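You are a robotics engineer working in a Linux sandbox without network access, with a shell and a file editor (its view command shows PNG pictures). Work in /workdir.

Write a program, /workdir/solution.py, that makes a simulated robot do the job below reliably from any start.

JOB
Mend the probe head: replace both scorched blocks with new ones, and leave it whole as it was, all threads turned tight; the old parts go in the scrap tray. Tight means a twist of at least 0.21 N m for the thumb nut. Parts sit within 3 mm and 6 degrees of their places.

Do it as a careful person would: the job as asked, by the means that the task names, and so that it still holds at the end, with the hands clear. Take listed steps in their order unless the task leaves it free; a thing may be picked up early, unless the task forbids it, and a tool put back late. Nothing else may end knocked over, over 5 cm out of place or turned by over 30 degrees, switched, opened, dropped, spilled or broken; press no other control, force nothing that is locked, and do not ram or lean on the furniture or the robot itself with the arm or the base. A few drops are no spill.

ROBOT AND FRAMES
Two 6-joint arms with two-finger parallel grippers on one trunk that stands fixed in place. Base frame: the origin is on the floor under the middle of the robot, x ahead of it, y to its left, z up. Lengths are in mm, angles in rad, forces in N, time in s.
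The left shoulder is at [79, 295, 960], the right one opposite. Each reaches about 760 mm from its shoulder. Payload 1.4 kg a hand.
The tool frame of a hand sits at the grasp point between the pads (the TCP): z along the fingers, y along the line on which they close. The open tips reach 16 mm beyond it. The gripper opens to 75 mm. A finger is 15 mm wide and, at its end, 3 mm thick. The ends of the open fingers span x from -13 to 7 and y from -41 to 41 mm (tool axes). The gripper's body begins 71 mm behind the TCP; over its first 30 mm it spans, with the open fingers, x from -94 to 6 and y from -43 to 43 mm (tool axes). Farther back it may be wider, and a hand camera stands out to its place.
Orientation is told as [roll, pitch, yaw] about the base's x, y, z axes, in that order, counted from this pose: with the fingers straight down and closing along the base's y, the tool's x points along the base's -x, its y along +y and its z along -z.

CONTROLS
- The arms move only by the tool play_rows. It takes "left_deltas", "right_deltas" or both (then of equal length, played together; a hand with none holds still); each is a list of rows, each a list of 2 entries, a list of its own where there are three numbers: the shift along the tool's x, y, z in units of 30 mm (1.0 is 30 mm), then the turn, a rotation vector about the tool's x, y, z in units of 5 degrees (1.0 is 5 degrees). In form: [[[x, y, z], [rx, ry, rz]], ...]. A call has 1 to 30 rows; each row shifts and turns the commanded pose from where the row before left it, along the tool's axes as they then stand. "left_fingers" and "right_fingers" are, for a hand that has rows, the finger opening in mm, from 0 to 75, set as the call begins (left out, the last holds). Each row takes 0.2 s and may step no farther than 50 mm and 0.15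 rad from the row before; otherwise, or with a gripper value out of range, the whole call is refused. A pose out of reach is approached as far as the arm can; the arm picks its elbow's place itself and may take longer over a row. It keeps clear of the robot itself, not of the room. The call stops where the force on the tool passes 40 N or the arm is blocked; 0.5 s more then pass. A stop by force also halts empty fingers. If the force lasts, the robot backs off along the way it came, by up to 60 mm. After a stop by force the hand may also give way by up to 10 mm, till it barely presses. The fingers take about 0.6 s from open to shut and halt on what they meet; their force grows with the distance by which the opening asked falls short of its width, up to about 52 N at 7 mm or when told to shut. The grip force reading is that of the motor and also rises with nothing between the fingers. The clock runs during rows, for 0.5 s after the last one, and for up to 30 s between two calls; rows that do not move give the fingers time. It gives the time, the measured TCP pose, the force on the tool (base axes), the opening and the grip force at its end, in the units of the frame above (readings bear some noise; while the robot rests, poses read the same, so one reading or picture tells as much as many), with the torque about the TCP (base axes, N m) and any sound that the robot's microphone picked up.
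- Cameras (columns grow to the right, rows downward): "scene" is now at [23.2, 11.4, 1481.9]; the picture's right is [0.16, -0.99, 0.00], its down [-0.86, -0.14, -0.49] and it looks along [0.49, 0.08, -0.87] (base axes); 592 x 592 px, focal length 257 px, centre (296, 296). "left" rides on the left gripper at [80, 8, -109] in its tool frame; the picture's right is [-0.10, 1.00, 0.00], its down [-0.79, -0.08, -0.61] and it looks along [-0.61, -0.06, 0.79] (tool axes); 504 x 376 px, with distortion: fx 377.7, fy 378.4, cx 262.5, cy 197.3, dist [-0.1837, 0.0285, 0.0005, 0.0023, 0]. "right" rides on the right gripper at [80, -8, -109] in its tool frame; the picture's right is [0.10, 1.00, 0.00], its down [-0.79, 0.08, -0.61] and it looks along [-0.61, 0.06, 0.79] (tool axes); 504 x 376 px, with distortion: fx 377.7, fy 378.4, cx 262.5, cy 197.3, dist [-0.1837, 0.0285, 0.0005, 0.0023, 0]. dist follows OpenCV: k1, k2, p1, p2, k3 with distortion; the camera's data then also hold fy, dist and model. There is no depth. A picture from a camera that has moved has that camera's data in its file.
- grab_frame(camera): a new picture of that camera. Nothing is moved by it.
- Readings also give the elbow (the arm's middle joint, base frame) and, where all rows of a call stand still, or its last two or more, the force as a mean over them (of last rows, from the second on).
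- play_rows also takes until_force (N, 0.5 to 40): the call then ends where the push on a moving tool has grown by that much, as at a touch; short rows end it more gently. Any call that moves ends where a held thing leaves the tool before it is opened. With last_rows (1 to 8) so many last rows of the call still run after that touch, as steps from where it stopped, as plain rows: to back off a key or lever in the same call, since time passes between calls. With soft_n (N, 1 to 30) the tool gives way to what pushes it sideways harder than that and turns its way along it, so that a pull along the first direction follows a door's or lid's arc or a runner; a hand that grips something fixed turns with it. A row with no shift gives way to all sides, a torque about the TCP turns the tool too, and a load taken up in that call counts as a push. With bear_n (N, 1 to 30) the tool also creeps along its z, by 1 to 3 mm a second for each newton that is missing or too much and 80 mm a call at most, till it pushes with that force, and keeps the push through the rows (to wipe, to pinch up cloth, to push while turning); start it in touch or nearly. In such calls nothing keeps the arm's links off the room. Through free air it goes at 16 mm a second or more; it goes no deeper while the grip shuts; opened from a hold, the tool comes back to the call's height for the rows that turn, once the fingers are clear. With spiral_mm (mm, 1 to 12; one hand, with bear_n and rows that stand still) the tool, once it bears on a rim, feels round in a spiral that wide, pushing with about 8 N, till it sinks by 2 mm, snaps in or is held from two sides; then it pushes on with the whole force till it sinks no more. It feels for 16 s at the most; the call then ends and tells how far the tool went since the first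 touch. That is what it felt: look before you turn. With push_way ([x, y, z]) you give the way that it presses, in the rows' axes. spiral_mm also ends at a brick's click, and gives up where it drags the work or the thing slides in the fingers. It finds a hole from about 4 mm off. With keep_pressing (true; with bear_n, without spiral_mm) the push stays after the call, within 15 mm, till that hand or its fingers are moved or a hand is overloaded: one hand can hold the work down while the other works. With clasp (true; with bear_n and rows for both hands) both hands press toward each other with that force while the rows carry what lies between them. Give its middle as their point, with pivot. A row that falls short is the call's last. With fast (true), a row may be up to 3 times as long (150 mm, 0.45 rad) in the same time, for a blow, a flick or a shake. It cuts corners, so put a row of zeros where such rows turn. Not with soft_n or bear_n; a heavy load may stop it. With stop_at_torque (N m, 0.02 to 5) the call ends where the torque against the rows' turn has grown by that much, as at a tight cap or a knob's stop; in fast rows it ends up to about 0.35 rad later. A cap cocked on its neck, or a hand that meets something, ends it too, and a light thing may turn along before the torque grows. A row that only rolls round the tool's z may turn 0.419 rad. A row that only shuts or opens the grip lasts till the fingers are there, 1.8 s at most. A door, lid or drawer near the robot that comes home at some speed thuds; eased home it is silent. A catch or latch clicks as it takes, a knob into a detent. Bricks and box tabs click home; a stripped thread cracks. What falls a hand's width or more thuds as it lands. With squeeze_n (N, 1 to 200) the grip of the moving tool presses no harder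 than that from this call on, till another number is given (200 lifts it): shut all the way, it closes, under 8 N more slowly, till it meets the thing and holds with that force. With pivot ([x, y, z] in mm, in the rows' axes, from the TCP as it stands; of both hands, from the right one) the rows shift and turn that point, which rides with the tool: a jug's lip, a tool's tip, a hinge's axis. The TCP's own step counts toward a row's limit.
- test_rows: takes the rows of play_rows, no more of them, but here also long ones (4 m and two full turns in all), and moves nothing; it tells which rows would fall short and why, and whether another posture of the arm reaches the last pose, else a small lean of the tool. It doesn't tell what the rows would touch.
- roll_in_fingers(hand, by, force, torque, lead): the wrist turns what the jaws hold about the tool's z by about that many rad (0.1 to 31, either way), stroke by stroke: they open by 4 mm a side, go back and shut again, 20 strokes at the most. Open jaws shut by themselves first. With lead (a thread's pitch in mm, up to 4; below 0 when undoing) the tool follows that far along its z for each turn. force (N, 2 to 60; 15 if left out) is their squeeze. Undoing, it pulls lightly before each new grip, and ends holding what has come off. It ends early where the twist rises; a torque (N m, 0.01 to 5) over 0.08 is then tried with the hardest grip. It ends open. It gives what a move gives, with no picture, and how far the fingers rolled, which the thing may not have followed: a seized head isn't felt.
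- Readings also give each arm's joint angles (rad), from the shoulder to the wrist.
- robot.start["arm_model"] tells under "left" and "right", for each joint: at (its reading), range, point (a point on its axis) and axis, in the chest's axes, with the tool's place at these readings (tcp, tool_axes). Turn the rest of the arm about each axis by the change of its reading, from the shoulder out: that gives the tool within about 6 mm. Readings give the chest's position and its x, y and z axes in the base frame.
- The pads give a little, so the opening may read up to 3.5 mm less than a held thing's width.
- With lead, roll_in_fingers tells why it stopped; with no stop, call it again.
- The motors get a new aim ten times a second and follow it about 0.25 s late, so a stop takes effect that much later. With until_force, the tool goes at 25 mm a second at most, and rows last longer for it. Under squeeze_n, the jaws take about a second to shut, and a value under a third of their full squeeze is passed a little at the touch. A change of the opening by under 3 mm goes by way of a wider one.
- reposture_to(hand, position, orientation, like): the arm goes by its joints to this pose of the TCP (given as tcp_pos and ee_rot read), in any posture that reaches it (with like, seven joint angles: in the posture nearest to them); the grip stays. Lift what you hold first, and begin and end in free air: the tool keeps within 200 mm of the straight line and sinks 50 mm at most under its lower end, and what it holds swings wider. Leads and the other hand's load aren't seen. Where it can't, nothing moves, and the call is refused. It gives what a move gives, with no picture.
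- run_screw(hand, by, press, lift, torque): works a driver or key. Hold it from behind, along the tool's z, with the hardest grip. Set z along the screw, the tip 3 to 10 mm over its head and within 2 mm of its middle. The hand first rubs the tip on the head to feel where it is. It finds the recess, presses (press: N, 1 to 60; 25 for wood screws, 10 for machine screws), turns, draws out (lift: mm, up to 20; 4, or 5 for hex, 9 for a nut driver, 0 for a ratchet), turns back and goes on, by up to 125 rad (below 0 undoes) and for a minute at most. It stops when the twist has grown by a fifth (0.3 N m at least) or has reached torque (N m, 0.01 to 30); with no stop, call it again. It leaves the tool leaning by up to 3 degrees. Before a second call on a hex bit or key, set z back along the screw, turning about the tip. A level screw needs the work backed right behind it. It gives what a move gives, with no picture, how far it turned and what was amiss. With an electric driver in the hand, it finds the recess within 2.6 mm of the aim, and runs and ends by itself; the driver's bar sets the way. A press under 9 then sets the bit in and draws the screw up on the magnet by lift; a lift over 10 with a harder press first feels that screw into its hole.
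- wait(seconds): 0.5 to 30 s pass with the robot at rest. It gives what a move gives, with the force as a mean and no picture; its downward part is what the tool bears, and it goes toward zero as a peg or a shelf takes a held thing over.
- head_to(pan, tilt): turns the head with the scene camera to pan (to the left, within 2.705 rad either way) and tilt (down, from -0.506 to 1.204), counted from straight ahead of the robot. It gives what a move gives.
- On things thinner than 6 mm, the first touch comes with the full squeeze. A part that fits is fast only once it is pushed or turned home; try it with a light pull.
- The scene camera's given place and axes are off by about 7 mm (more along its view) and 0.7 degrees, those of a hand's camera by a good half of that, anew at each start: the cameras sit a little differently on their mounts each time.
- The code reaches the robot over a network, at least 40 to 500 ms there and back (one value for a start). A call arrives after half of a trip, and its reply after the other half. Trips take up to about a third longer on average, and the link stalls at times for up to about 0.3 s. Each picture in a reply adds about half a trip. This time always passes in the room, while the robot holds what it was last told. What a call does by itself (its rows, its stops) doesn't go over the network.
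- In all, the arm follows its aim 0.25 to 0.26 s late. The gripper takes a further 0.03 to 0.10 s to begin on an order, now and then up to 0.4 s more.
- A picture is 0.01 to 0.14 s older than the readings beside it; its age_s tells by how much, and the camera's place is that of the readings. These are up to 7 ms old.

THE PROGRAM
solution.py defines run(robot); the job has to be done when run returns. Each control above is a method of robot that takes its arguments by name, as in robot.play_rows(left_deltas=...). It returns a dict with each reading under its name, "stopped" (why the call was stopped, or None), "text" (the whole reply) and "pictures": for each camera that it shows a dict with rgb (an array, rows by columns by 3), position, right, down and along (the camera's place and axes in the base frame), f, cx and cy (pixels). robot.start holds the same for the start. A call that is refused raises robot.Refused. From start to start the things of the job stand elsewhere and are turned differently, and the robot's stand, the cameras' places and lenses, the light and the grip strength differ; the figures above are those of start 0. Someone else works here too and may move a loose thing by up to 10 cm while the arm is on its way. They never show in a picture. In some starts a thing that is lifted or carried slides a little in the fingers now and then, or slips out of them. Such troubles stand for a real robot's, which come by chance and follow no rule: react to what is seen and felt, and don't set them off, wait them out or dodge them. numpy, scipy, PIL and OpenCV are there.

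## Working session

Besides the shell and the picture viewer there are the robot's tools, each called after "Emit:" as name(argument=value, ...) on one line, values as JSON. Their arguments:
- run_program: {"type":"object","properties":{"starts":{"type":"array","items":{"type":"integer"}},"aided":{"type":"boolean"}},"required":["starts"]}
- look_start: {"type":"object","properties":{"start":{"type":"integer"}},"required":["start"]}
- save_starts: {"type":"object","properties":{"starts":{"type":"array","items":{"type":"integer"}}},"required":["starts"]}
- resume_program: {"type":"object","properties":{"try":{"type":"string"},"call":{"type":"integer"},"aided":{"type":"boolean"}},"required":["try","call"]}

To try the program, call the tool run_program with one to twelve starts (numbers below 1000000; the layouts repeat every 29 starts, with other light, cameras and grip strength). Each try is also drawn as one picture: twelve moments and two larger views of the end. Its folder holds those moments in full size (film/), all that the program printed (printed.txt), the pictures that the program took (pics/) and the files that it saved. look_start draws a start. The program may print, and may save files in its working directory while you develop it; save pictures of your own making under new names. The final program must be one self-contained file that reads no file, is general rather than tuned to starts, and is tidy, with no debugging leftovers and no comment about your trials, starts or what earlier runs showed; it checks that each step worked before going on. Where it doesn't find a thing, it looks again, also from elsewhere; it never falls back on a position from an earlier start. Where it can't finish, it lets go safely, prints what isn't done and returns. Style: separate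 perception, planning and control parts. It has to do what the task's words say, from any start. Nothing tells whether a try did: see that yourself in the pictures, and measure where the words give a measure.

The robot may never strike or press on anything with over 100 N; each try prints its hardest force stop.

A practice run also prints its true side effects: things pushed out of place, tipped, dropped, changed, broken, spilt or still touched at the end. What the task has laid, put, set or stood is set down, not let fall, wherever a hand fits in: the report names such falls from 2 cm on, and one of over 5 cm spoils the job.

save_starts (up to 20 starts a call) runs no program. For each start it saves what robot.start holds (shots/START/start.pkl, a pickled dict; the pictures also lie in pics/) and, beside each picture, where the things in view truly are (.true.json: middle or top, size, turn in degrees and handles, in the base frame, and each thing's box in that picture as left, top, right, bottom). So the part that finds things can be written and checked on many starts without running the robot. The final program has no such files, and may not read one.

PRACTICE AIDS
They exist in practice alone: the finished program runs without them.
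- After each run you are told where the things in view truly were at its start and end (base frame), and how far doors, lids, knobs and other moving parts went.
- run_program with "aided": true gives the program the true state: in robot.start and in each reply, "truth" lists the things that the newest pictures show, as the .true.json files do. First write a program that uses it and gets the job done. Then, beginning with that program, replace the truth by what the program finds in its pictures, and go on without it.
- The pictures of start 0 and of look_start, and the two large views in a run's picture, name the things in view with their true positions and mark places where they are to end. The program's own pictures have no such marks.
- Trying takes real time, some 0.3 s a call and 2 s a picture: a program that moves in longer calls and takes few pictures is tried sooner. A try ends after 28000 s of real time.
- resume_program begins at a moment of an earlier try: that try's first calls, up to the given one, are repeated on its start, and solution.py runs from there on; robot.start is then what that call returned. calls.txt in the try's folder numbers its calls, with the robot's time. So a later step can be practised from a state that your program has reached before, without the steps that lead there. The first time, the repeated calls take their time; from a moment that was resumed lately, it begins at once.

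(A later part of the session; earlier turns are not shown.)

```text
truly, at the end (base frame, mm): guard plate middle [354.0, -286.0, 738.0], turned -99.0 degrees; probe block middle [300.0, -243.0, 747.0], turned 91.0 degrees; probe block middle [300.0, -281.0, 747.0], turned -90.0 degrees; probe block middle [300.0, -319.0, 747.0], turned -90.0 degrees; probe block middle [300.0, -357.0, 747.0], turned -90.0 degrees; thumb nut middle [405.0, -406.0, 728.0], turned -64.0 degrees; thumb nut middle [385.0, -350.0, 728.0], turned -13.0 degrees; scorched block middle [243.0, -50.0, 743.0], turned -80.0 degrees; scorched block middle [305.0, -55.0, 743.0], turned -170.0 degrees; scrap tray top [263.0, -48.0, 724.0], turned -79.0 degrees; mailer right front ear middle [198.0, 373.0, 721.0], turned to -0.0 degrees (shut 90.0, open 0.0); mailer right wall top middle [290.0, 330.0, 721.0], turned to 0.0 degrees (shut 90.0, open 0.0); mailer right outer wall middle [290.0, 365.0, 721.0], turned to 0.0 degrees (shut 90.0, open 0.0); mailer right inner wall middle [290.0, 296.0, 721.0], turned to 0.0 degrees (shut 90.0, open 0.0); fuse carton middle [230.0, 185.0, 728.0], turned -95.0 degrees; green spares tray middle [271.0, -495.0, 728.0], turned -101.0 degrees
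truly, parts that move: mailer right inner wall turns from 90 (shut) to 0 (open) degrees: 0 at the start, 0 to 0 on the way, 0 at the end; mailer right front ear turns from 90 (shut) to 0 (open) degrees: -0 at the start, -0 to -0 on the way, -0 at the end; mailer right wall top turns from 90 (shut) to 0 (open) degrees: 0 at the start, 0 to 0 on the way, 0 at the end; mailer right outer wall turns from 90 (shut) to 0 (open) degrees: 0 at the start, 0 to 0 on the way, 0 at the end; mailer front wall turns from 90 (shut) to 0 (open) degrees: 0 at the start, 0 to 0 on the way, 0 at the end; mailer right back ear turns from 90 (shut) to 0 (open) degrees: 0 at the start, 0 to 0 on the way, 0 at the end
(injected drop: left thumb nut)
Could not unscrew the left thumb nut: the left thumb nut slipped out of the fingers.
(injected drop: right thumb nut)
Could not unscrew the right thumb nut: the right thumb nut slipped out of the fingers.
(injected drop: guard plate)
Could not take the guard plate off: the guard plate slipped out of the fingers.
Could not stand the guard plate on the bench: no hand can take the guard plate.
Could not stand the guard plate on the bench: no hand can take the guard plate.
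Could not stand the guard plate on the bench: no hand can take the guard plate.
Could not stand the guard plate on the bench: no hand can take the guard plate.
Could not stand the guard plate on the bench: no hand can take the guard plate.
Could not put the guard plate back: no hand can take the guard plate.
Could not put the guard plate back: no hand can take the guard plate.
Could not put the guard plate back: no hand can take the guard plate.
Could not put the guard plate back: no hand can take the guard plate.
Could not put the guard plate back: no hand can take the guard plate.
Not done: the guard plate in its seat; the left thumb nut tight; the right thumb nut tight.

start 169: the program ran to its end; ended at 1343 s after 695 calls; force stops 0; side effects: none; picture: runs/027_start169/film.png
truly, at the start (base frame, mm): guard plate middle [500.0, -50.0, 757.0], turned -90.0 degrees; probe block middle [398.0, -308.0, 743.0], turned 57.0 degrees; probe block middle [500.0, -31.0, 747.0], turned -90.0 degrees; probe block middle [467.0, -294.0, 743.0], turned -39.0 degrees; probe block middle [500.0, -107.0, 747.0], turned -90.0 degrees; thumb nut middle [500.0, 44.0, 769.0], turned -90.0 degrees; thumb nut middle [500.0, -144.0, 769.0], turned -90.0 degrees; scorched block middle [500.0, 7.0, 747.0], turned -90.0 degrees; scorched block middle [500.0, -69.0, 747.0], turned -90.0 degrees; scrap tray top [531.0, 178.0, 724.0], turned -91.0 degrees; scrap tray middle [531.0, 178.0, 735.0], turned -91.0 degrees; green spares tray middle [447.0, -323.0, 728.0], turned -76.0 degrees; fuse carton middle [430.0, 435.0, 728.0], turned -95.0 degrees
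truly, at the end (base frame, mm): guard plate middle [500.0, -50.0, 757.0], turned -90.0 degrees; probe block middle [500.0, -69.0, 747.0], turned 90.0 degrees; probe block middle [500.0, -31.0, 747.0], turned -90.0 degrees; probe block middle [500.0, 7.0, 747.0], turned -90.0 degrees; probe block middle [500.0, -107.0, 747.0], turned -90.0 degrees; thumb nut middle [500.0, 44.0, 769.0], turned 97.0 degrees; thumb nut middle [500.0, -144.0, 769.0], turned -151.0 degrees; scorched block middle [504.0, 178.0, 743.0], turned -31.0 degrees; scorched block middle [572.0, 161.0, 743.0], turned -92.0 degrees; scrap tray top [531.0, 178.0, 724.0], turned -91.0 degrees; green spares tray middle [447.0, -323.0, 728.0], turned -76.0 degrees; fuse carton middle [430.0, 435.0, 728.0], turned -95.0 degrees; screw carton middle [530.0, 438.0, 728.0], turned -87.0 degrees; scrap tray middle [531.0, 178.0, 735.0], turned -91.0 degrees; mailer right inner wall middle [490.0, 546.0, 721.0], turned to 0.0 degrees (shut 90.0, open 0.0)
truly, parts that move: mailer right inner wall turns from 90 (shut) to 0 (open) degrees: 0 at the start, 0 to 0 on the way, 0 at the end; mailer right front ear turns from 90 (shut) to 0 (open) degrees: -0 at the start, -0 to -0 on the way, -0 at the end; mailer right outer wall turns from 90 (shut) to 0 (open) degrees: 0 at the start, 0 to 0 on the way, 0 at the end
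Could not unscrew the left thumb nut: the left thumb nut slipped out of the fingers.
Could not scrap the block from socket 3: the block from socket 3 is no longer where it was.
(injected drop: spare block 1)
Could not fit the spare block 1: the spare block 1 slipped out of the fingers.
(injected drop: spare block 1)
Could not fit the spare block 1: the spare block 1 slipped out of the fingers.
(injected drop: spare block 1)
Could not stand the spare block 1 on the bench: the spare block 1 slipped out of the fingers.
Could not stand the spare block 1 on the bench: the spare block 1 is no longer where it was.
(injected drop: spare block 1)
Could not fit the spare block 1: the spare block 1 slipped out of the fingers.
The probe head is mended.

start 170: the program ran to its end; ended at 834 s after 362 calls; force stops 0; side effects: none; picture: runs/027_start170/film.png
truly, at the start (base frame, mm): guard plate middle [460.0, -35.0, 757.0], turned -45.0 degrees; probe block middle [621.0, -248.0, 743.0], turned -178.0 degrees; probe block middle [446.0, -22.0, 747.0], turned -45.0 degrees; probe block middle [651.0, -187.0, 743.0], turned 60.0 degrees; thumb nut middle [393.0, 31.0, 769.0], turned -45.0 degrees; thumb nut middle [526.0, -102.0, 769.0], turned -45.0 degrees; scorched block middle [419.0, 5.0, 747.0], turned -45.0 degrees; scorched block middle [473.0, -49.0, 747.0], turned -45.0 degrees; scrap tray top [227.0, 124.0, 724.0], turned -80.0 degrees; scrap tray middle [227.0, 124.0, 735.0], turned -80.0 degrees; leaflet middle [642.0, 78.0, 853.0], turned -47.0 degrees
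truly, at the end (base frame, mm): guard plate middle [366.0, -109.0, 724.0], turned -46.0 degrees; probe block middle [419.0, 5.0, 747.0], turned -45.0 degrees; probe block middle [446.0, -22.0, 747.0], turned -45.0 degrees; probe block middle [268.0, -25.0, 735.0], turned -174.0 degrees; probe block middle [500.0, -76.0, 747.0], turned -45.0 degrees; thumb nut middle [359.0, 197.0, 728.0], turned 141.0 degrees; thumb nut middle [488.0, -238.0, 728.0], turned 6.0 degrees; scorched block middle [267.0, 138.0, 743.0], turned 114.0 degrees; scorched block middle [239.0, 111.0, 743.0], turned -65.0 degrees; scrap tray top [228.0, 124.0, 724.0], turned -80.0 degrees; scrap tray middle [228.0, 124.0, 735.0], turned -80.0 degrees; mailer right lid wing middle [100.0, 573.0, 721.0], turned to 0.0 degrees (shut 90.0, open 0.0); mailer right front ear middle [-88.0, 368.0, 721.0], turned to -0.0 degrees (shut 90.0, open 0.0); mailer back wall middle [-47.0, 589.0, 721.0], turned to -0.0 degrees (shut 90.0, open 0.0)
truly, parts that move: mailer right lid wing turns from 90 (shut) to 0 (open) degrees: 0 at the start, 0 to 0 on the way, 0 at the end; mailer right front ear turns from 90 (shut) to 0 (open) degrees: -0 at the start, -0 to -0 on the way, -0 at the end; mailer back wall turns from 90 (shut) to 0 (open) degrees: -0 at the start, -0 to -0 on the way, -0 at the end; mailer right inner wall turns from 90 (shut) to 0 (open) degrees: 0 at the start, 0 to 0 on the way, 0 at the end; mailer right wall top turns from 90 (shut) to 0 (open) degrees: 0 at the start, 0 to 0 on the way, 0 at the end; mailer right back ear turns from 90 (shut) to 0 (open) degrees: 0 at the start, 0 to 0 on the way, 0 at the end; mailer right outer wall turns from 90 (shut) to 0 (open) degrees: 0 at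 the start, 0 to 0 on the way, 0 at the end
(injected drop: left thumb nut)
Could not unscrew the left thumb nut: the left thumb nut slipped out of the fingers.
(injected drop: spare block 2)
Could not fit the spare block 2: the spare block 2 slipped out of the fingers.
Could not stand the spare block 2 on the bench: the spare block 2 is no longer where it was.
Could not stand the spare block 2 on the bench: the spare block 2 is no longer where it was.
Could not stand the spare block 2 on the bench: the spare block 2 is no longer where it was.
Could not stand the spare block 2 on the bench: the spare block 2 is no longer where it was.
Could not stand the spare block 2 on the bench: the spare block 2 is no longer where it was.
Could not fit the spare block 2: the spare block 2 is no longer where it was.
Could not fit the spare block 2: the spare block 2 is no longer where it was.
Could not fit the spare block 2: the spare block 2 is no longer where it was.
Could not fit the spare block 2: the spare block 2 is no longer where it was.
Not done: the scorched blocks replaced; the guard plate in its seat; the left thumb nut tight; the right thumb nut tight.

start 171: the program ran to its end; ended at 956 s after 517 calls; force stops 0; side effects: ph nut1 on the floor; ph bent2 was dropped, not set down; picture: runs/027_start171/film.png
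truly, at the start (base frame, mm): guard plate middle [424.0, 0.0, 757.0], turned -45.0 degrees; probe block middle [524.0, -181.0, 743.0], turned 18.0 degrees; probe block middle [411.0, 13.0, 747.0], turned -45.0 degrees; probe block middle [585.0, -162.0, 743.0], turned 24.0 degrees; probe block middle [465.0, -40.0, 747.0], turned -45.0 degrees; thumb nut middle [358.0, 66.0, 769.0], turned -45.0 degrees; thumb nut middle [491.0, -67.0, 769.0], turned -45.0 degrees; scorched block middle [384.0, 40.0, 747.0], turned -45.0 degrees; scorched block middle [438.0, -14.0, 747.0], turned -45.0 degrees; scrap tray top [224.0, 106.0, 724.0], turned -50.0 degrees; scrap tray middle [224.0, 106.0, 735.0], turned -50.0 degrees; green spares tray middle [554.0, -172.0, 728.0], turned -72.0 degrees; leaflet middle [626.0, 195.0, 853.0], turned -42.0 degrees
truly, at the end (base frame, mm): guard plate middle [425.0, 0.0, 757.0], turned -45.0 degrees; probe block middle [384.0, 40.0, 747.0], turned -45.0 degrees; probe block middle [411.0, 13.0, 747.0], turned -45.0 degrees; probe block middle [438.0, -14.0, 747.0], turned 135.0 degrees; probe block middle [465.0, -40.0, 747.0], turned -45.0 degrees; thumb nut middle [358.0, 66.0, 769.0], turned 31.0 degrees; thumb nut middle [631.0, -348.0, 8.0], turned 140.0 degrees; scorched block middle [226.0, 90.0, 743.0], turned -64.0 degrees; scorched block middle [237.0, 137.0, 743.0], turned -64.0 degrees; scrap tray top [224.0, 106.0, 724.0], turned -50.0 degrees; scrap tray middle [224.0, 106.0, 735.0], turned -50.0 degrees; mailer right back ear middle [7.0, 533.0, 721.0], turned to 0.0 degrees (shut 90.0, open 0.0); mailer right outer wall middle [-53.0, 463.0, 721.0], turned to 0.0 degrees (shut 90.0, open 0.0); mailer right lid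 wing middle [64.0, 608.0, 721.0], turned to 0.0 degrees (shut 90.0, open 0.0); mailer right front ear middle [-123.0, 404.0, 721.0], turned to -0.0 degrees (shut 90.0, open 0.0)
truly, parts that move: mailer right back ear turns from 90 (shut) to 0 (open) degrees: 0 at the start, 0 to 0 on the way, 0 at the end; mailer right outer wall turns from 90 (shut) to 0 (open) degrees: 0 at the start, 0 to 0 on the way, 0 at the end; mailer right lid wing turns from 90 (shut) to 0 (open) degrees: 0 at the start, 0 to 0 on the way, 0 at the end; mailer right front ear turns from 90 (shut) to 0 (open) degrees: -0 at the start, -0 to -0 on the way, -0 at the end; mailer right inner wall turns from 90 (shut) to 0 (open) degrees: 0 at the start, 0 to 0 on the way, 0 at the end; mailer right wall top turns from 90 (shut) to 0 (open) degrees: 0 at the start, 0 to 0 on the way, 0 at the end
(injected drop: guard plate)
Could not take the guard plate off: the guard plate slipped out of the fingers.
(injected drop: block from socket 3)
Could not scrap the block from socket 3: the block from socket 3 slipped out of the fingers.
(injected drop: right thumb nut)
Could not screw the right thumb nut on tight: the right thumb nut slipped out of the fingers.
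Could not find the right thumb nut: the right thumb nut is not to be found.
Could not find the right thumb nut: the right thumb nut is not to be found.
Could not find the right thumb nut: the right thumb nut is not to be found.
Could not find the right thumb nut: the right thumb nut is not to be found.
Could not find the right thumb nut: the right thumb nut is not to be found.
Not done: the right thumb nut tight.

start 172: the program ran to its end; ended at 1180 s after 622 calls; force stops 0; side effects: none; picture: runs/027_start172/film.png
truly, at the start (base frame, mm): guard plate middle [460.0, 35.0, 757.0], turned -45.0 degrees; probe block middle [660.0, -175.0, 743.0], turned 148.0 degrees; probe block middle [446.0, 49.0, 747.0], turned -45.0 degrees; probe block middle [642.0, -119.0, 743.0], turned -84.0 degrees; probe block middle [500.0, -5.0, 747.0], turned -45.0 degrees; thumb nut middle [393.0, 102.0, 769.0], turned -45.0 degrees; thumb nut middle [526.0, -31.0, 769.0], turned -45.0 degrees; scorched block middle [419.0, 76.0, 747.0], turned -45.0 degrees; scorched block middle [473.0, 22.0, 747.0], turned -45.0 degrees; scrap tray top [250.0, 196.0, 724.0], turned -19.0 degrees; leaflet middle [506.0, 234.0, 853.0], turned -46.0 degrees; scrap tray middle [250.0, 196.0, 735.0], turned -19.0 degrees
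truly, at the end (base frame, mm): guard plate middle [460.0, 35.0, 757.0], turned -45.0 degrees; probe block middle [473.0, 22.0, 747.0], turned -45.0 degrees; probe block middle [446.0, 49.0, 747.0], turned -45.0 degrees; probe block middle [419.0, 76.0, 747.0], turned -45.0 degrees; probe block middle [500.0, -5.0, 747.0], turned -45.0 degrees; thumb nut middle [393.0, 102.0, 769.0], turned 45.0 degrees; thumb nut middle [526.0, -31.0, 769.0], turned 76.0 degrees; scorched block middle [250.0, 176.0, 743.0], turned 41.0 degrees; scorched block middle [242.0, 221.0, 743.0], turned -64.0 degrees; scrap tray top [250.0, 196.0, 724.0], turned -19.0 degrees; scrap tray middle [250.0, 196.0, 735.0], turned -19.0 degrees; mailer right outer wall middle [-18.0, 499.0, 721.0], turned to 0.0 degrees (shut 90.0, open 0.0); leaflet middle [506.0, 234.0, 853.0], turned -46.0 degrees; mailer right front ear middle [-88.0, 439.0, 721.0], turned to -0.0 degrees (shut 90.0, open 0.0); mailer right lid wing middle [100.0, 643.0, 721.0], turned to 0.0 degrees (shut 90.0, open 0.0)
truly, parts that move: mailer right outer wall turns from 90 (shut) to 0 (open) degrees: 0 at the start, 0 to 0 on the way, 0 at the end; mailer right back ear turns from 90 (shut) to 0 (open) degrees: 0 at the start, 0 to 0 on the way, 0 at the end; mailer right front ear turns from 90 (shut) to 0 (open) degrees: -0 at the start, -0 to -0 on the way, -0 at the end; mailer right lid wing turns from 90 (shut) to 0 (open) degrees: 0 at the start, 0 to 0 on the way, 0 at the end; mailer right inner wall turns from 90 (shut) to 0 (open) degrees: 0 at the start, 0 to 0 on the way, 0 at the end
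(injected drop: left thumb nut)
Could not unscrew the left thumb nut: the left thumb nut slipped out of the fingers.
(injected drop: block from socket 1)
Could not scrap the block from socket 1: the block from socket 1 slipped out of the fingers.
Could not scrap the block from socket 3: the block from socket 3 is no longer where it was.
(injected drop: spare block 2)
Could not fit the spare block 2: the spare block 2 slipped out of the fingers.
The probe head is mended.

start 173: the program ran to its end; ended at 1350 s after 617 calls; force stops 0; side effects: none; picture: runs/027_start173/film.png
truly, at the start (base frame, mm): guard plate middle [495.0, -71.0, 757.0], turned -45.0 degrees; probe block middle [621.0, -264.0, 743.0], turned 148.0 degrees; probe block middle [667.0, -168.0, 743.0], turned 179.0 degrees; probe block middle [535.0, -111.0, 747.0], turned -45.0 degrees; thumb nut middle [429.0, -4.0, 769.0], turned -45.0 degrees; thumb nut middle [561.0, -137.0, 769.0], turned -45.0 degrees; scorched block middle [455.0, -31.0, 747.0], turned -45.0 degrees; scorched block middle [508.0, -84.0, 747.0], turned -45.0 degrees; scrap tray top [401.0, 137.0, 724.0], turned -66.0 degrees; scrap tray middle [401.0, 137.0, 735.0], turned -66.0 degrees; green spares tray middle [652.0, -224.0, 728.0], turned -42.0 degrees
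truly, at the end (base frame, mm): guard plate middle [494.0, -71.0, 757.0], turned -45.0 degrees; probe block middle [455.0, -31.0, 747.0], turned 135.0 degrees; probe block middle [482.0, -57.0, 747.0], turned -45.0 degrees; probe block middle [508.0, -84.0, 747.0], turned 135.0 degrees; probe block middle [535.0, -111.0, 748.0], turned -45.0 degrees; thumb nut middle [429.0, -4.0, 769.0], turned -44.0 degrees; thumb nut middle [561.0, -137.0, 769.0], turned -173.0 degrees; scorched block middle [381.0, 109.0, 743.0], turned -21.0 degrees; scorched block middle [397.0, 154.0, 743.0], turned 70.0 degrees; scrap tray top [401.0, 137.0, 724.0], turned -66.0 degrees; mailer right lid wing middle [135.0, 537.0, 721.0], turned to 0.0 degrees (shut 90.0, open 0.0); scrap tray middle [401.0, 137.0, 735.0], turned -66.0 degrees; mailer back wall middle [-12.0, 554.0, 721.0], turned to -0.0 degrees (shut 90.0, open 0.0); mailer middle [-78.0, 488.0, 721.0], turned -45.0 degrees; mailer lid middle [53.0, 618.0, 721.0], turned to -0.0 degrees (shut 90.0, open 0.0); mailer tuck flap middle [115.0, 680.0, 721.0], turned to -0.0 degrees (shut 90.0, open 0.0)
truly, parts that move: mailer right lid wing turns from 90 (shut) to 0 (open) degrees: 0 at the start, 0 to 0 on the way, 0 at the end; mailer back wall turns from 90 (shut) to 0 (open) degrees: -0 at the start, -0 to -0 on the way, -0 at the end; mailer lid turns from 90 (shut) to 0 (open) degrees: -0 at the start, -0 to -0 on the way, -0 at the end; mailer tuck flap turns from 90 (shut) to 0 (open) degrees: -0 at the start, -0 to -0 on the way, -0 at the end; mailer front wall turns from 90 (shut) to 0 (open) degrees: 0 at the start, 0 to 0 on the way, 0 at the end; mailer right inner wall turns from 90 (shut) to 0 (open) degrees: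 0 at the start, 0 to 0 on the way, 0 at the end; mailer right outer wall turns from 90 (shut) to 0 (open) degrees: 0 at the start, 0 to 0 on the way, 0 at the end; mailer right front ear turns from 90 (shut) to 0 (open) degrees: -0 at the start, -0 to -0 on the way, -0 at the end
(injected drop: spare block 1)
Could not fit the spare block 1: the spare block 1 slipped out of the fingers.
(injected drop: spare block 1)
(injected drop: spare block 1)
Could not stand the spare block 1 on the bench: the spare block 1 slipped out of the fingers.
(injected drop: spare block 1)
Could not stand the spare block 1 on the bench: the spare block 1 slipped out of the fingers.
The probe head is mended.

start 174: the program ran to its end; ended at 1140 s after 599 calls; force stops 0; side effects: none; picture: runs/027_start174/film.png
truly, at the start (base frame, mm): guard plate middle [460.0, 35.0, 757.0], turned -45.0 degrees; probe block middle [592.0, -173.0, 743.0], turned 57.0 degrees; probe block middle [446.0, 49.0, 747.0], turned -45.0 degrees; probe block middle [622.0, -98.0, 743.0], turned 129.0 degrees; probe block middle [500.0, -5.0, 747.0], turned -45.0 degrees; thumb nut middle [393.0, 102.0, 769.0], turned -45.0 degrees; thumb nut middle [526.0, -31.0, 769.0], turned -45.0 degrees; scorched block middle [419.0, 76.0, 747.0], turned -45.0 degrees; scorched block middle [473.0, 22.0, 747.0], turned -45.0 degrees; scrap tray top [353.0, 265.0, 724.0], turned -43.0 degrees; scrap tray middle [353.0, 265.0, 735.0], turned -43.0 degrees
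truly, at the end (base frame, mm): guard plate middle [460.0, 36.0, 757.0], turned -45.0 degrees; probe block middle [419.0, 76.0, 747.0], turned 135.0 degrees; probe block middle [446.0, 49.0, 747.0], turned -45.0 degrees; probe block middle [473.0, 22.0, 747.0], turned 135.0 degrees; probe block middle [500.0, -5.0, 747.0], turned -45.0 degrees; thumb nut middle [393.0, 102.0, 769.0], turned 43.0 degrees; thumb nut middle [526.0, -31.0, 769.0], turned -180.0 degrees; scorched block middle [339.0, 250.0, 743.0], turned 96.0 degrees; scorched block middle [380.0, 278.0, 743.0], turned -60.0 degrees; scrap tray top [353.0, 265.0, 724.0], turned -43.0 degrees; scrap tray middle [353.0, 265.0, 735.0], turned -43.0 degrees; mailer right outer wall middle [-18.0, 499.0, 721.0], turned to 0.0 degrees (shut 90.0, open 0.0); mailer right front ear middle [-88.0, 439.0, 721.0], turned to -0.0 degrees (shut 90.0, open 0.0); mailer right lid wing middle [100.0, 643.0, 721.0], turned to 0.0 degrees (shut 90.0, open 0.0)
truly, parts that move: mailer right outer wall turns from 90 (shut) to 0 (open) degrees: 0 at the start, 0 to 0 on the way, 0 at the end; mailer right back ear turns from 90 (shut) to 0 (open) degrees: 0 at the start, 0 to 0 on the way, 0 at the end; mailer right front ear turns from 90 (shut) to 0 (open) degrees: -0 at the start, -0 to -0 on the way, -0 at the end; mailer right lid wing turns from 90 (shut) to 0 (open) degrees: 0 at the start, 0 to 0 on the way, 0 at the end; mailer right inner wall turns from 90 (shut) to 0 (open) degrees: 0 at the start, 0 to 0 on the way, 0 at the end; mailer right wall top turns from 90 (shut) to 0 (open) degrees: 0 at the start, 0 to 0 on the way, 0 at the end
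(injected drop: right thumb nut)
Could not unscrew the right thumb nut: the right thumb nut slipped out of the fingers.
(injected drop: block from socket 1)
Could not scrap the block from socket 1: the block from socket 1 slipped out of the fingers.
(injected drop: block from socket 3)
Could not scrap the block from socket 3: the block from socket 3 slipped out of the fingers.
(injected drop: spare block 1)
Could not fit the spare block 1: the spare block 1 slipped out of the fingers.
The probe head is mended.

start 175: the program ran to its end; ended at 940 s after 515 calls; force stops 0; side effects: ph bent2 was dropped, not set down; picture: runs/027_start175/film.png
truly, at the start (base frame, mm): guard plate middle [424.0, 0.0, 757.0], turned -45.0 degrees; probe block middle [506.0, -237.0, 743.0], turned 81.0 degrees; probe block middle [411.0, 13.0, 747.0], turned -45.0 degrees; probe block middle [548.0, -183.0, 743.0], turned -93.0 degrees; probe block middle [465.0, -40.0, 747.0], turned -45.0 degrees; thumb nut middle [358.0, 66.0, 769.0], turned -45.0 degrees; thumb nut middle [491.0, -66.0, 769.0], turned -45.0 degrees; scorched block middle [384.0, 40.0, 747.0], turned -45.0 degrees; scorched block middle [438.0, -13.0, 747.0], turned -45.0 degrees; scrap tray top [231.0, 203.0, 724.0], turned -49.0 degrees; scrap tray middle [231.0, 203.0, 735.0], turned -49.0 degrees; leaflet middle [592.0, 194.0, 853.0], turned -34.0 degrees; green spares tray middle [540.0, -192.0, 728.0], turned -63.0 degrees
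truly, at the end (base frame, mm): guard plate middle [425.0, -1.0, 757.0], turned -45.0 degrees; probe block middle [384.0, 40.0, 747.0], turned 135.0 degrees; probe block middle [411.0, 13.0, 747.0], turned -45.0 degrees; probe block middle [438.0, -13.0, 747.0], turned -45.0 degrees; probe block middle [465.0, -40.0, 747.0], turned -45.0 degrees; thumb nut middle [358.0, 66.0, 769.0], turned 119.0 degrees; thumb nut middle [491.0, -66.0, 769.0], turned -2.0 degrees; scorched block middle [259.0, 232.0, 739.0], turned 138.0 degrees; scorched block middle [235.0, 187.0, 743.0], turned -92.0 degrees; scrap tray top [230.0, 205.0, 724.0], turned -48.0 degrees; scrap tray middle [230.0, 205.0, 735.0], turned -48.0 degrees; mailer right back ear middle [6.0, 533.0, 721.0], turned to 0.0 degrees (shut 90.0, open 0.0); mailer right outer wall middle [-53.0, 463.0, 721.0], turned to 0.0 degrees (shut 90.0, open 0.0); mailer right lid wing middle [64.0, 608.0, 721.0], turned to 0.0 degrees (shut 90.0, open 0.0); mailer right front ear middle [-123.0, 404.0, 721.0], turned to -0.0 degrees (shut 90.0, open 0.0); green spares tray middle [540.0, -192.0, 728.0], turned -63.0 degrees
truly, parts that move: mailer right back ear turns from 90 (shut) to 0 (open) degrees: 0 at the start, 0 to 0 on the way, 0 at the end; mailer right outer wall turns from 90 (shut) to 0 (open) degrees: 0 at the start, 0 to 0 on the way, 0 at the end; mailer right lid wing turns from 90 (shut) to 0 (open) degrees: 0 at the start, 0 to 0 on the way, 0 at the end; mailer right front ear turns from 90 (shut) to 0 (open) degrees: -0 at the start, -0 to -0 on the way, -0 at the end; mailer right inner wall turns from 90 (shut) to 0 (open) degrees: 0 at the start, 0 to 0 on the way, 0 at the end; mailer right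 wall top turns from 90 (shut) to 0 (open) degrees: 0 at the start, 0 to 0 on the way, 0 at the end
(injected drop: block from socket 1)
Could not scrap the block from socket 1: the block from socket 1 slipped out of the fingers.
(injected drop: block from socket 3)
Could not scrap the block from socket 3: the block from socket 3 slipped out of the fingers.
(injected drop: spare block 2)
Could not fit the spare block 2: the spare block 2 slipped out of the fingers.
(injected drop: spare block 2)
Could not stand the spare block 2 on the bench: the spare block 2 slipped out of the fingers.
The probe head is mended.

start 178: the program ran to its end; ended at 1153 s after 564 calls; force stops 0; side effects: none; picture: runs/027_start178/film.png
truly, at the start (base frame, mm): guard plate middle [460.0, -35.0, 757.0], turned -45.0 degrees; probe block middle [593.0, -157.0, 743.0], turned -77.0 degrees; probe block middle [446.0, -22.0, 747.0], turned -45.0 degrees; probe block middle [631.0, -182.0, 743.0], turned 146.0 degrees; probe block middle [500.0, -76.0, 747.0], turned -45.0 degrees; thumb nut middle [393.0, 31.0, 769.0], turned -45.0 degrees; thumb nut middle [526.0, -102.0, 769.0], turned -45.0 degrees; scorched block middle [419.0, 5.0, 747.0], turned -45.0 degrees; scorched block middle [473.0, -49.0, 747.0], turned -45.0 degrees; scrap tray top [271.0, 136.0, 724.0], turned -54.0 degrees; scrap tray middle [271.0, 136.0, 735.0], turned -54.0 degrees; leaflet middle [612.0, 178.0, 853.0], turned -24.0 degrees; green spares tray middle [583.0, -208.0, 728.0], turned -32.0 degrees
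truly, at the end (base frame, mm): guard plate middle [459.0, -36.0, 757.0], turned -45.0 degrees; probe block middle [419.0, 5.0, 747.0], turned 135.0 degrees; probe block middle [446.0, -22.0, 747.0], turned -45.0 degrees; probe block middle [473.0, -49.0, 747.0], turned 135.0 degrees; probe block middle [500.0, -76.0, 747.0], turned -45.0 degrees; thumb nut middle [393.0, 31.0, 769.0], turned 91.0 degrees; thumb nut middle [526.0, -102.0, 769.0], turned 91.0 degrees; scorched block middle [295.0, 153.0, 743.0], turned 138.0 degrees; scorched block middle [271.0, 119.0, 743.0], turned -39.0 degrees; scrap tray top [271.0, 136.0, 724.0], turned -54.0 degrees; scrap tray middle [271.0, 136.0, 735.0], turned -54.0 degrees; mailer right lid wing middle [100.0, 573.0, 721.0], turned to 0.0 degrees (shut 90.0, open 0.0); mailer right front ear middle [-88.0, 368.0, 721.0], turned to -0.0 degrees (shut 90.0, open 0.0)
truly, parts that move: mailer right lid wing turns from 90 (shut) to 0 (open) degrees: 0 at the start, 0 to 0 on the way, 0 at the end; mailer right front ear turns from 90 (shut) to 0 (open) degrees: -0 at the start, -0 to -0 on the way, -0 at the end; mailer back wall turns from 90 (shut) to 0 (open) degrees: -0 at the start, -0 to -0 on the way, -0 at the end; mailer right inner wall turns from 90 (shut) to 0 (open) degrees: 0 at the start, 0 to 0 on the way, 0 at the end; mailer right wall top turns from 90 (shut) to 0 (open) degrees: 0 at the start, 0 to 0 on the way, 0 at the end; mailer right outer wall turns from 90 (shut) to 0 (open) degrees: 0 at the start, 0 to 0 on the way, 0 at the end; mailer right back ear turns from 90 (shut) to 0 (open) degrees: 0 at the start, 0 to 0 on the way, 0 at the end
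(injected drop: block from socket 1)
Could not scrap the block from socket 1: the block from socket 1 slipped out of the fingers.
(injected drop: spare block 1)
Could not fit the spare block 1: the spare block 1 slipped out of the fingers.
(injected drop: spare block 1)
Could not fit the spare block 1: the spare block 1 slipped out of the fingers.
(injected drop: left thumb nut)
Could not screw the left thumb nut on tight: the left thumb nut slipped out of the fingers.
The probe head is mended.
```

```bash
cd /workdir && ls && wc -l src/*.py && cat dev/build.py && python dev/build.py final && wc -l solution.py && ls runs | tail -15
```

```text
dev
old
pics
runs
shots
solution.py
src
start0
v
   120 src/a_geometry.py
   303 src/b_vision.py
   171 src/c_models.py
   320 src/d_finding.py
   144 src/e_kinematics.py
   309 src/f_planning.py
   215 src/g_grasps.py
   195 src/h_arm.py
   228 src/i_looking.py
   276 src/j_handling.py
   165 src/k_nuts.py
   166 src/l_job.py
  2612 total
"""build.py [final | dev [checkpoint] [extra.py]]"""
import glob,sys
s='\n\n'.join(open(f).read() for f in sorted(glob.glob('/workdir/src/[a-z]_*.py')))
if sys.argv[1]=='dev':
    ck=[a for a in sys.argv[2:] if a.endswith('.pkl')]
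    s+=open('/workdir/dev/tail.py').read()+f'CK={("/workdir/"+ck[0] if ck else None)!r}\n'
    for a in sys.argv[2:]:
        if a.endswith('.py'): s+=open(a).read()
open('/workdir/solution.py','w').write(s)
2634 solution.py
025_start161
026_start161
027_start165
027_start166
027_start167
027_start168
027_start169
027_start170
027_start171
027_start172
027_start173
027_start174
027_start175
027_start178
m
```

```bash
cd /workdir && cat src/l_job.py
```

```text
# =============================================================================
# The job
# =============================================================================

# A step is given up once it has been taken this often; a failure counts twice.
TRIES_PER_STEP = 10


class Job(Fitter):
    """Works out from the state of the parts which step comes next, and takes it."""

    def __init__(self, robot):
        super().__init__(robot)
        self.plate, self.blocks_known = None, False

    def take_stock(self):
        self.survey()
        scene = self.scene

        def fitted(name, kind, x, height):
            scene.parts.append(Part(name, kind, scene.seat(x, height), scene.seat(x, height)))
            return scene.parts[-1]

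        for end, x in zip(("left", "right"), STUD_X):
            fitted(f"{end} thumb nut", "nut", x, NUT_SEAT)
        for number, x in enumerate(SOCKET_X, 1):
            fitted(f"block from socket {number}", "new", x, BLOCK_SEAT).secure = False
        self.plate = fitted("guard plate", "plate", 0, PLATE_SEAT)
        grip = best_hop(self.models, scene, self.plate, scene.bench_spots(self.plate))
        if grip:
            scene.kept_free = Shape().add(Shape().box(PLATE_SIZE[0] + 20, PLATE_SIZE[1] + 50, 0, 10), grip.target)

    def remove_plate(self):
        self.scene.kept_free = Shape()
        self.move_aside(self.plate)

    def sort_blocks(self):
        """Tells the scorched blocks in the open head from the sound ones."""
        scene, kinds = self.scene, {}
        blocks = scene.those("new", "fitted")
        for _, view in self.views_of(scene.head[:3, 3] + UP * 30, 210, 4):
            for block in blocks if view.fixed else ():
                kinds[block] = kind_of_block(view, block.seat, scene.obstacles(block)) or kinds.get(block)
            if Counter(kinds.values()) == {"old": 2, "new": len(blocks) - 2}:
                for block in blocks:
                    block.kind, block.secure = kinds[block], True
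                self.blocks_known = True
                return
        raise Trouble("the two scorched blocks can't be told from the others")

    def find_spares(self):
        scene = self.scene
        for _, view in self.views_round(scene.trays.get("green", scene.head)[:3, 3]):
            self.see_tray("green", view)
            for fit in self.unknown_parts("new", view):
                if scene.tray_at(fit.place[:3, 3]) == "green" or fit.support > 0.6:
                    number = len(scene.those("new")) - 1
                    scene.parts.append(Part(f"spare block {number}", "new", fit.place))
            if len(scene.those("new", "loose")) >= len(scene.empty_sockets()):
                return
        raise Trouble("not enough spare blocks are to be found")

    def fit_spare(self, spare):
        self.fit(spare, [seat @ upright([0, 0, 0], yaw) for seat in self.scene.empty_sockets() for yaw in (0, math.pi)])

    def put_plate_back(self):
        """Makes sure that a sound block sits in each socket, and puts the plate over them."""
        scene = self.scene
        unseen = scene.those("new", "fitted")
        for _, view in self.views_of(scene.head[:3, 3] + UP * 30, 210, 4):
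            unseen = [block for block in unseen if kind_of_block(view, block.seat, scene.obstacles(block)) != "new"]
            if not unseen:
                return self.fit(self.plate, [self.plate.seat])
        for block in unseen:
            block.state, block.secure = "lost", False
        raise Trouble(f"the {unseen[0].name} is not in its socket")

    def is_mended(self):
        return self.blocks_known and len(self.scene.those("new", "fitted")) == len(SOCKET_X)

    def steps(self):
        """The steps that can be taken now, by name, the most pressing first."""
        if self.plate is None:
            yield "find the probe head and the trays", self.take_stock
            return
        scene, plate = self.scene, self.plate
        for arm in self.arms.values():
            if arm.load:
                yield f"set the {arm.load.name} down", partial(self.set_aside, arm)
                yield f"lay the {arm.load.name} down", partial(self.lay_down, arm)
                return
        for colour in sorted(TRAYS.keys() - scene.trays.keys()):
            yield f"find the {colour} tray", partial(self.search_tray, colour)
        for part in scene.parts:
            if part.state == "lost":
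                yield f"find the {part.name}", partial(self.search, part)
            elif part.state == "loose" and part.kind != "old" and not part.stands_free():
                yield f"stand the {part.name} on the bench", partial(self.move_aside, part)
        for block in scene.those("old", "fitted", "loose") if "red" in scene.trays else ():
            yield f"scrap the {block.name}", partial(self.scrap, block)
        if self.is_mended():
            if plate.state == "loose":
                yield "put the guard plate back", self.put_plate_back
            for nut in scene.those("nut", "fitted", "loose"):
                if plate.state == "fitted" and not nut.secure:
                    yield f"screw the {nut.name} on tight", partial(self.screw_on, nut)
        elif plate.state == "fitted":
            for nut in scene.those("nut", "fitted"):
                yield f"unscrew the {nut.name}", partial(self.unscrew, nut)
            if not scene.those("nut", "fitted"):
                yield "take the guard plate off", self.remove_plate
        elif not self.blocks_known:
            yield "find the scorched blocks", self.sort_blocks
        elif scene.empty_sockets():
            if len(scene.those("new", "loose", "lost")) < len(scene.empty_sockets()):
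                yield "find the spare blocks", self.find_spares
            for spare in sorted(scene.those("new", "loose"), key=lambda part: np.linalg.norm(part.place[:2, 3])):
                yield f"fit the {spare.name}", partial(self.fit_spare, spare)

    def not_done(self):
        if self.plate is None:
            return ["the whole job"]
        scene = self.scene
        checks = {"the scorched blocks replaced": self.is_mended(),
                  "the old blocks in the scrap tray": len(scene.those("old", "scrapped")) == 2,
                  "the guard plate in its seat": self.plate.state == "fitted"}
        checks.update({f"the {nut.name} tight": nut.secure for nut in scene.those("nut")})
        return [name for name, done in checks.items() if not done]

    def attempt(self, name, action):
        """Takes a step, and gets the hands clear if it goes wrong. Tells whether it worked."""
        try:
            action()
            return True
        except Trouble as trouble:
            print(f"Could not {name}: {trouble}.")
        for arm in self.arms.values():
            if self.plate and not arm.parked:
                try:
                    self.come_clear(arm)
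                except Trouble as trouble:
                    print(f"Could not get the {arm.side} hand clear: {trouble}.")
        return False

    def lay_down(self, arm):
        """The last resort for a load with no free spot: lowers it where it is until it rests, and lets go."""
        self.sink(arm, SETTING_PUSH, arm.height() - BENCH_Z)
        self.let_go(arm, "lost", None)

    def work(self):
        taken = Counter()
        while True:
            name, action = next(((name, action) for name, action in self.steps() if taken[name] < TRIES_PER_STEP),
                                (None, None))
            if name is None:
                break
            taken[name] += 1 if self.attempt(name, action) else 2
        for arm in self.arms.values():
            if self.plate:
                self.attempt(f"park the {arm.side} arm", partial(self.park, arm))
        missing = self.not_done()
        print("Not done: " + "; ".join(missing) + "." if missing else "The probe head is mended.")


def run(robot):
    Job(robot).work()
```

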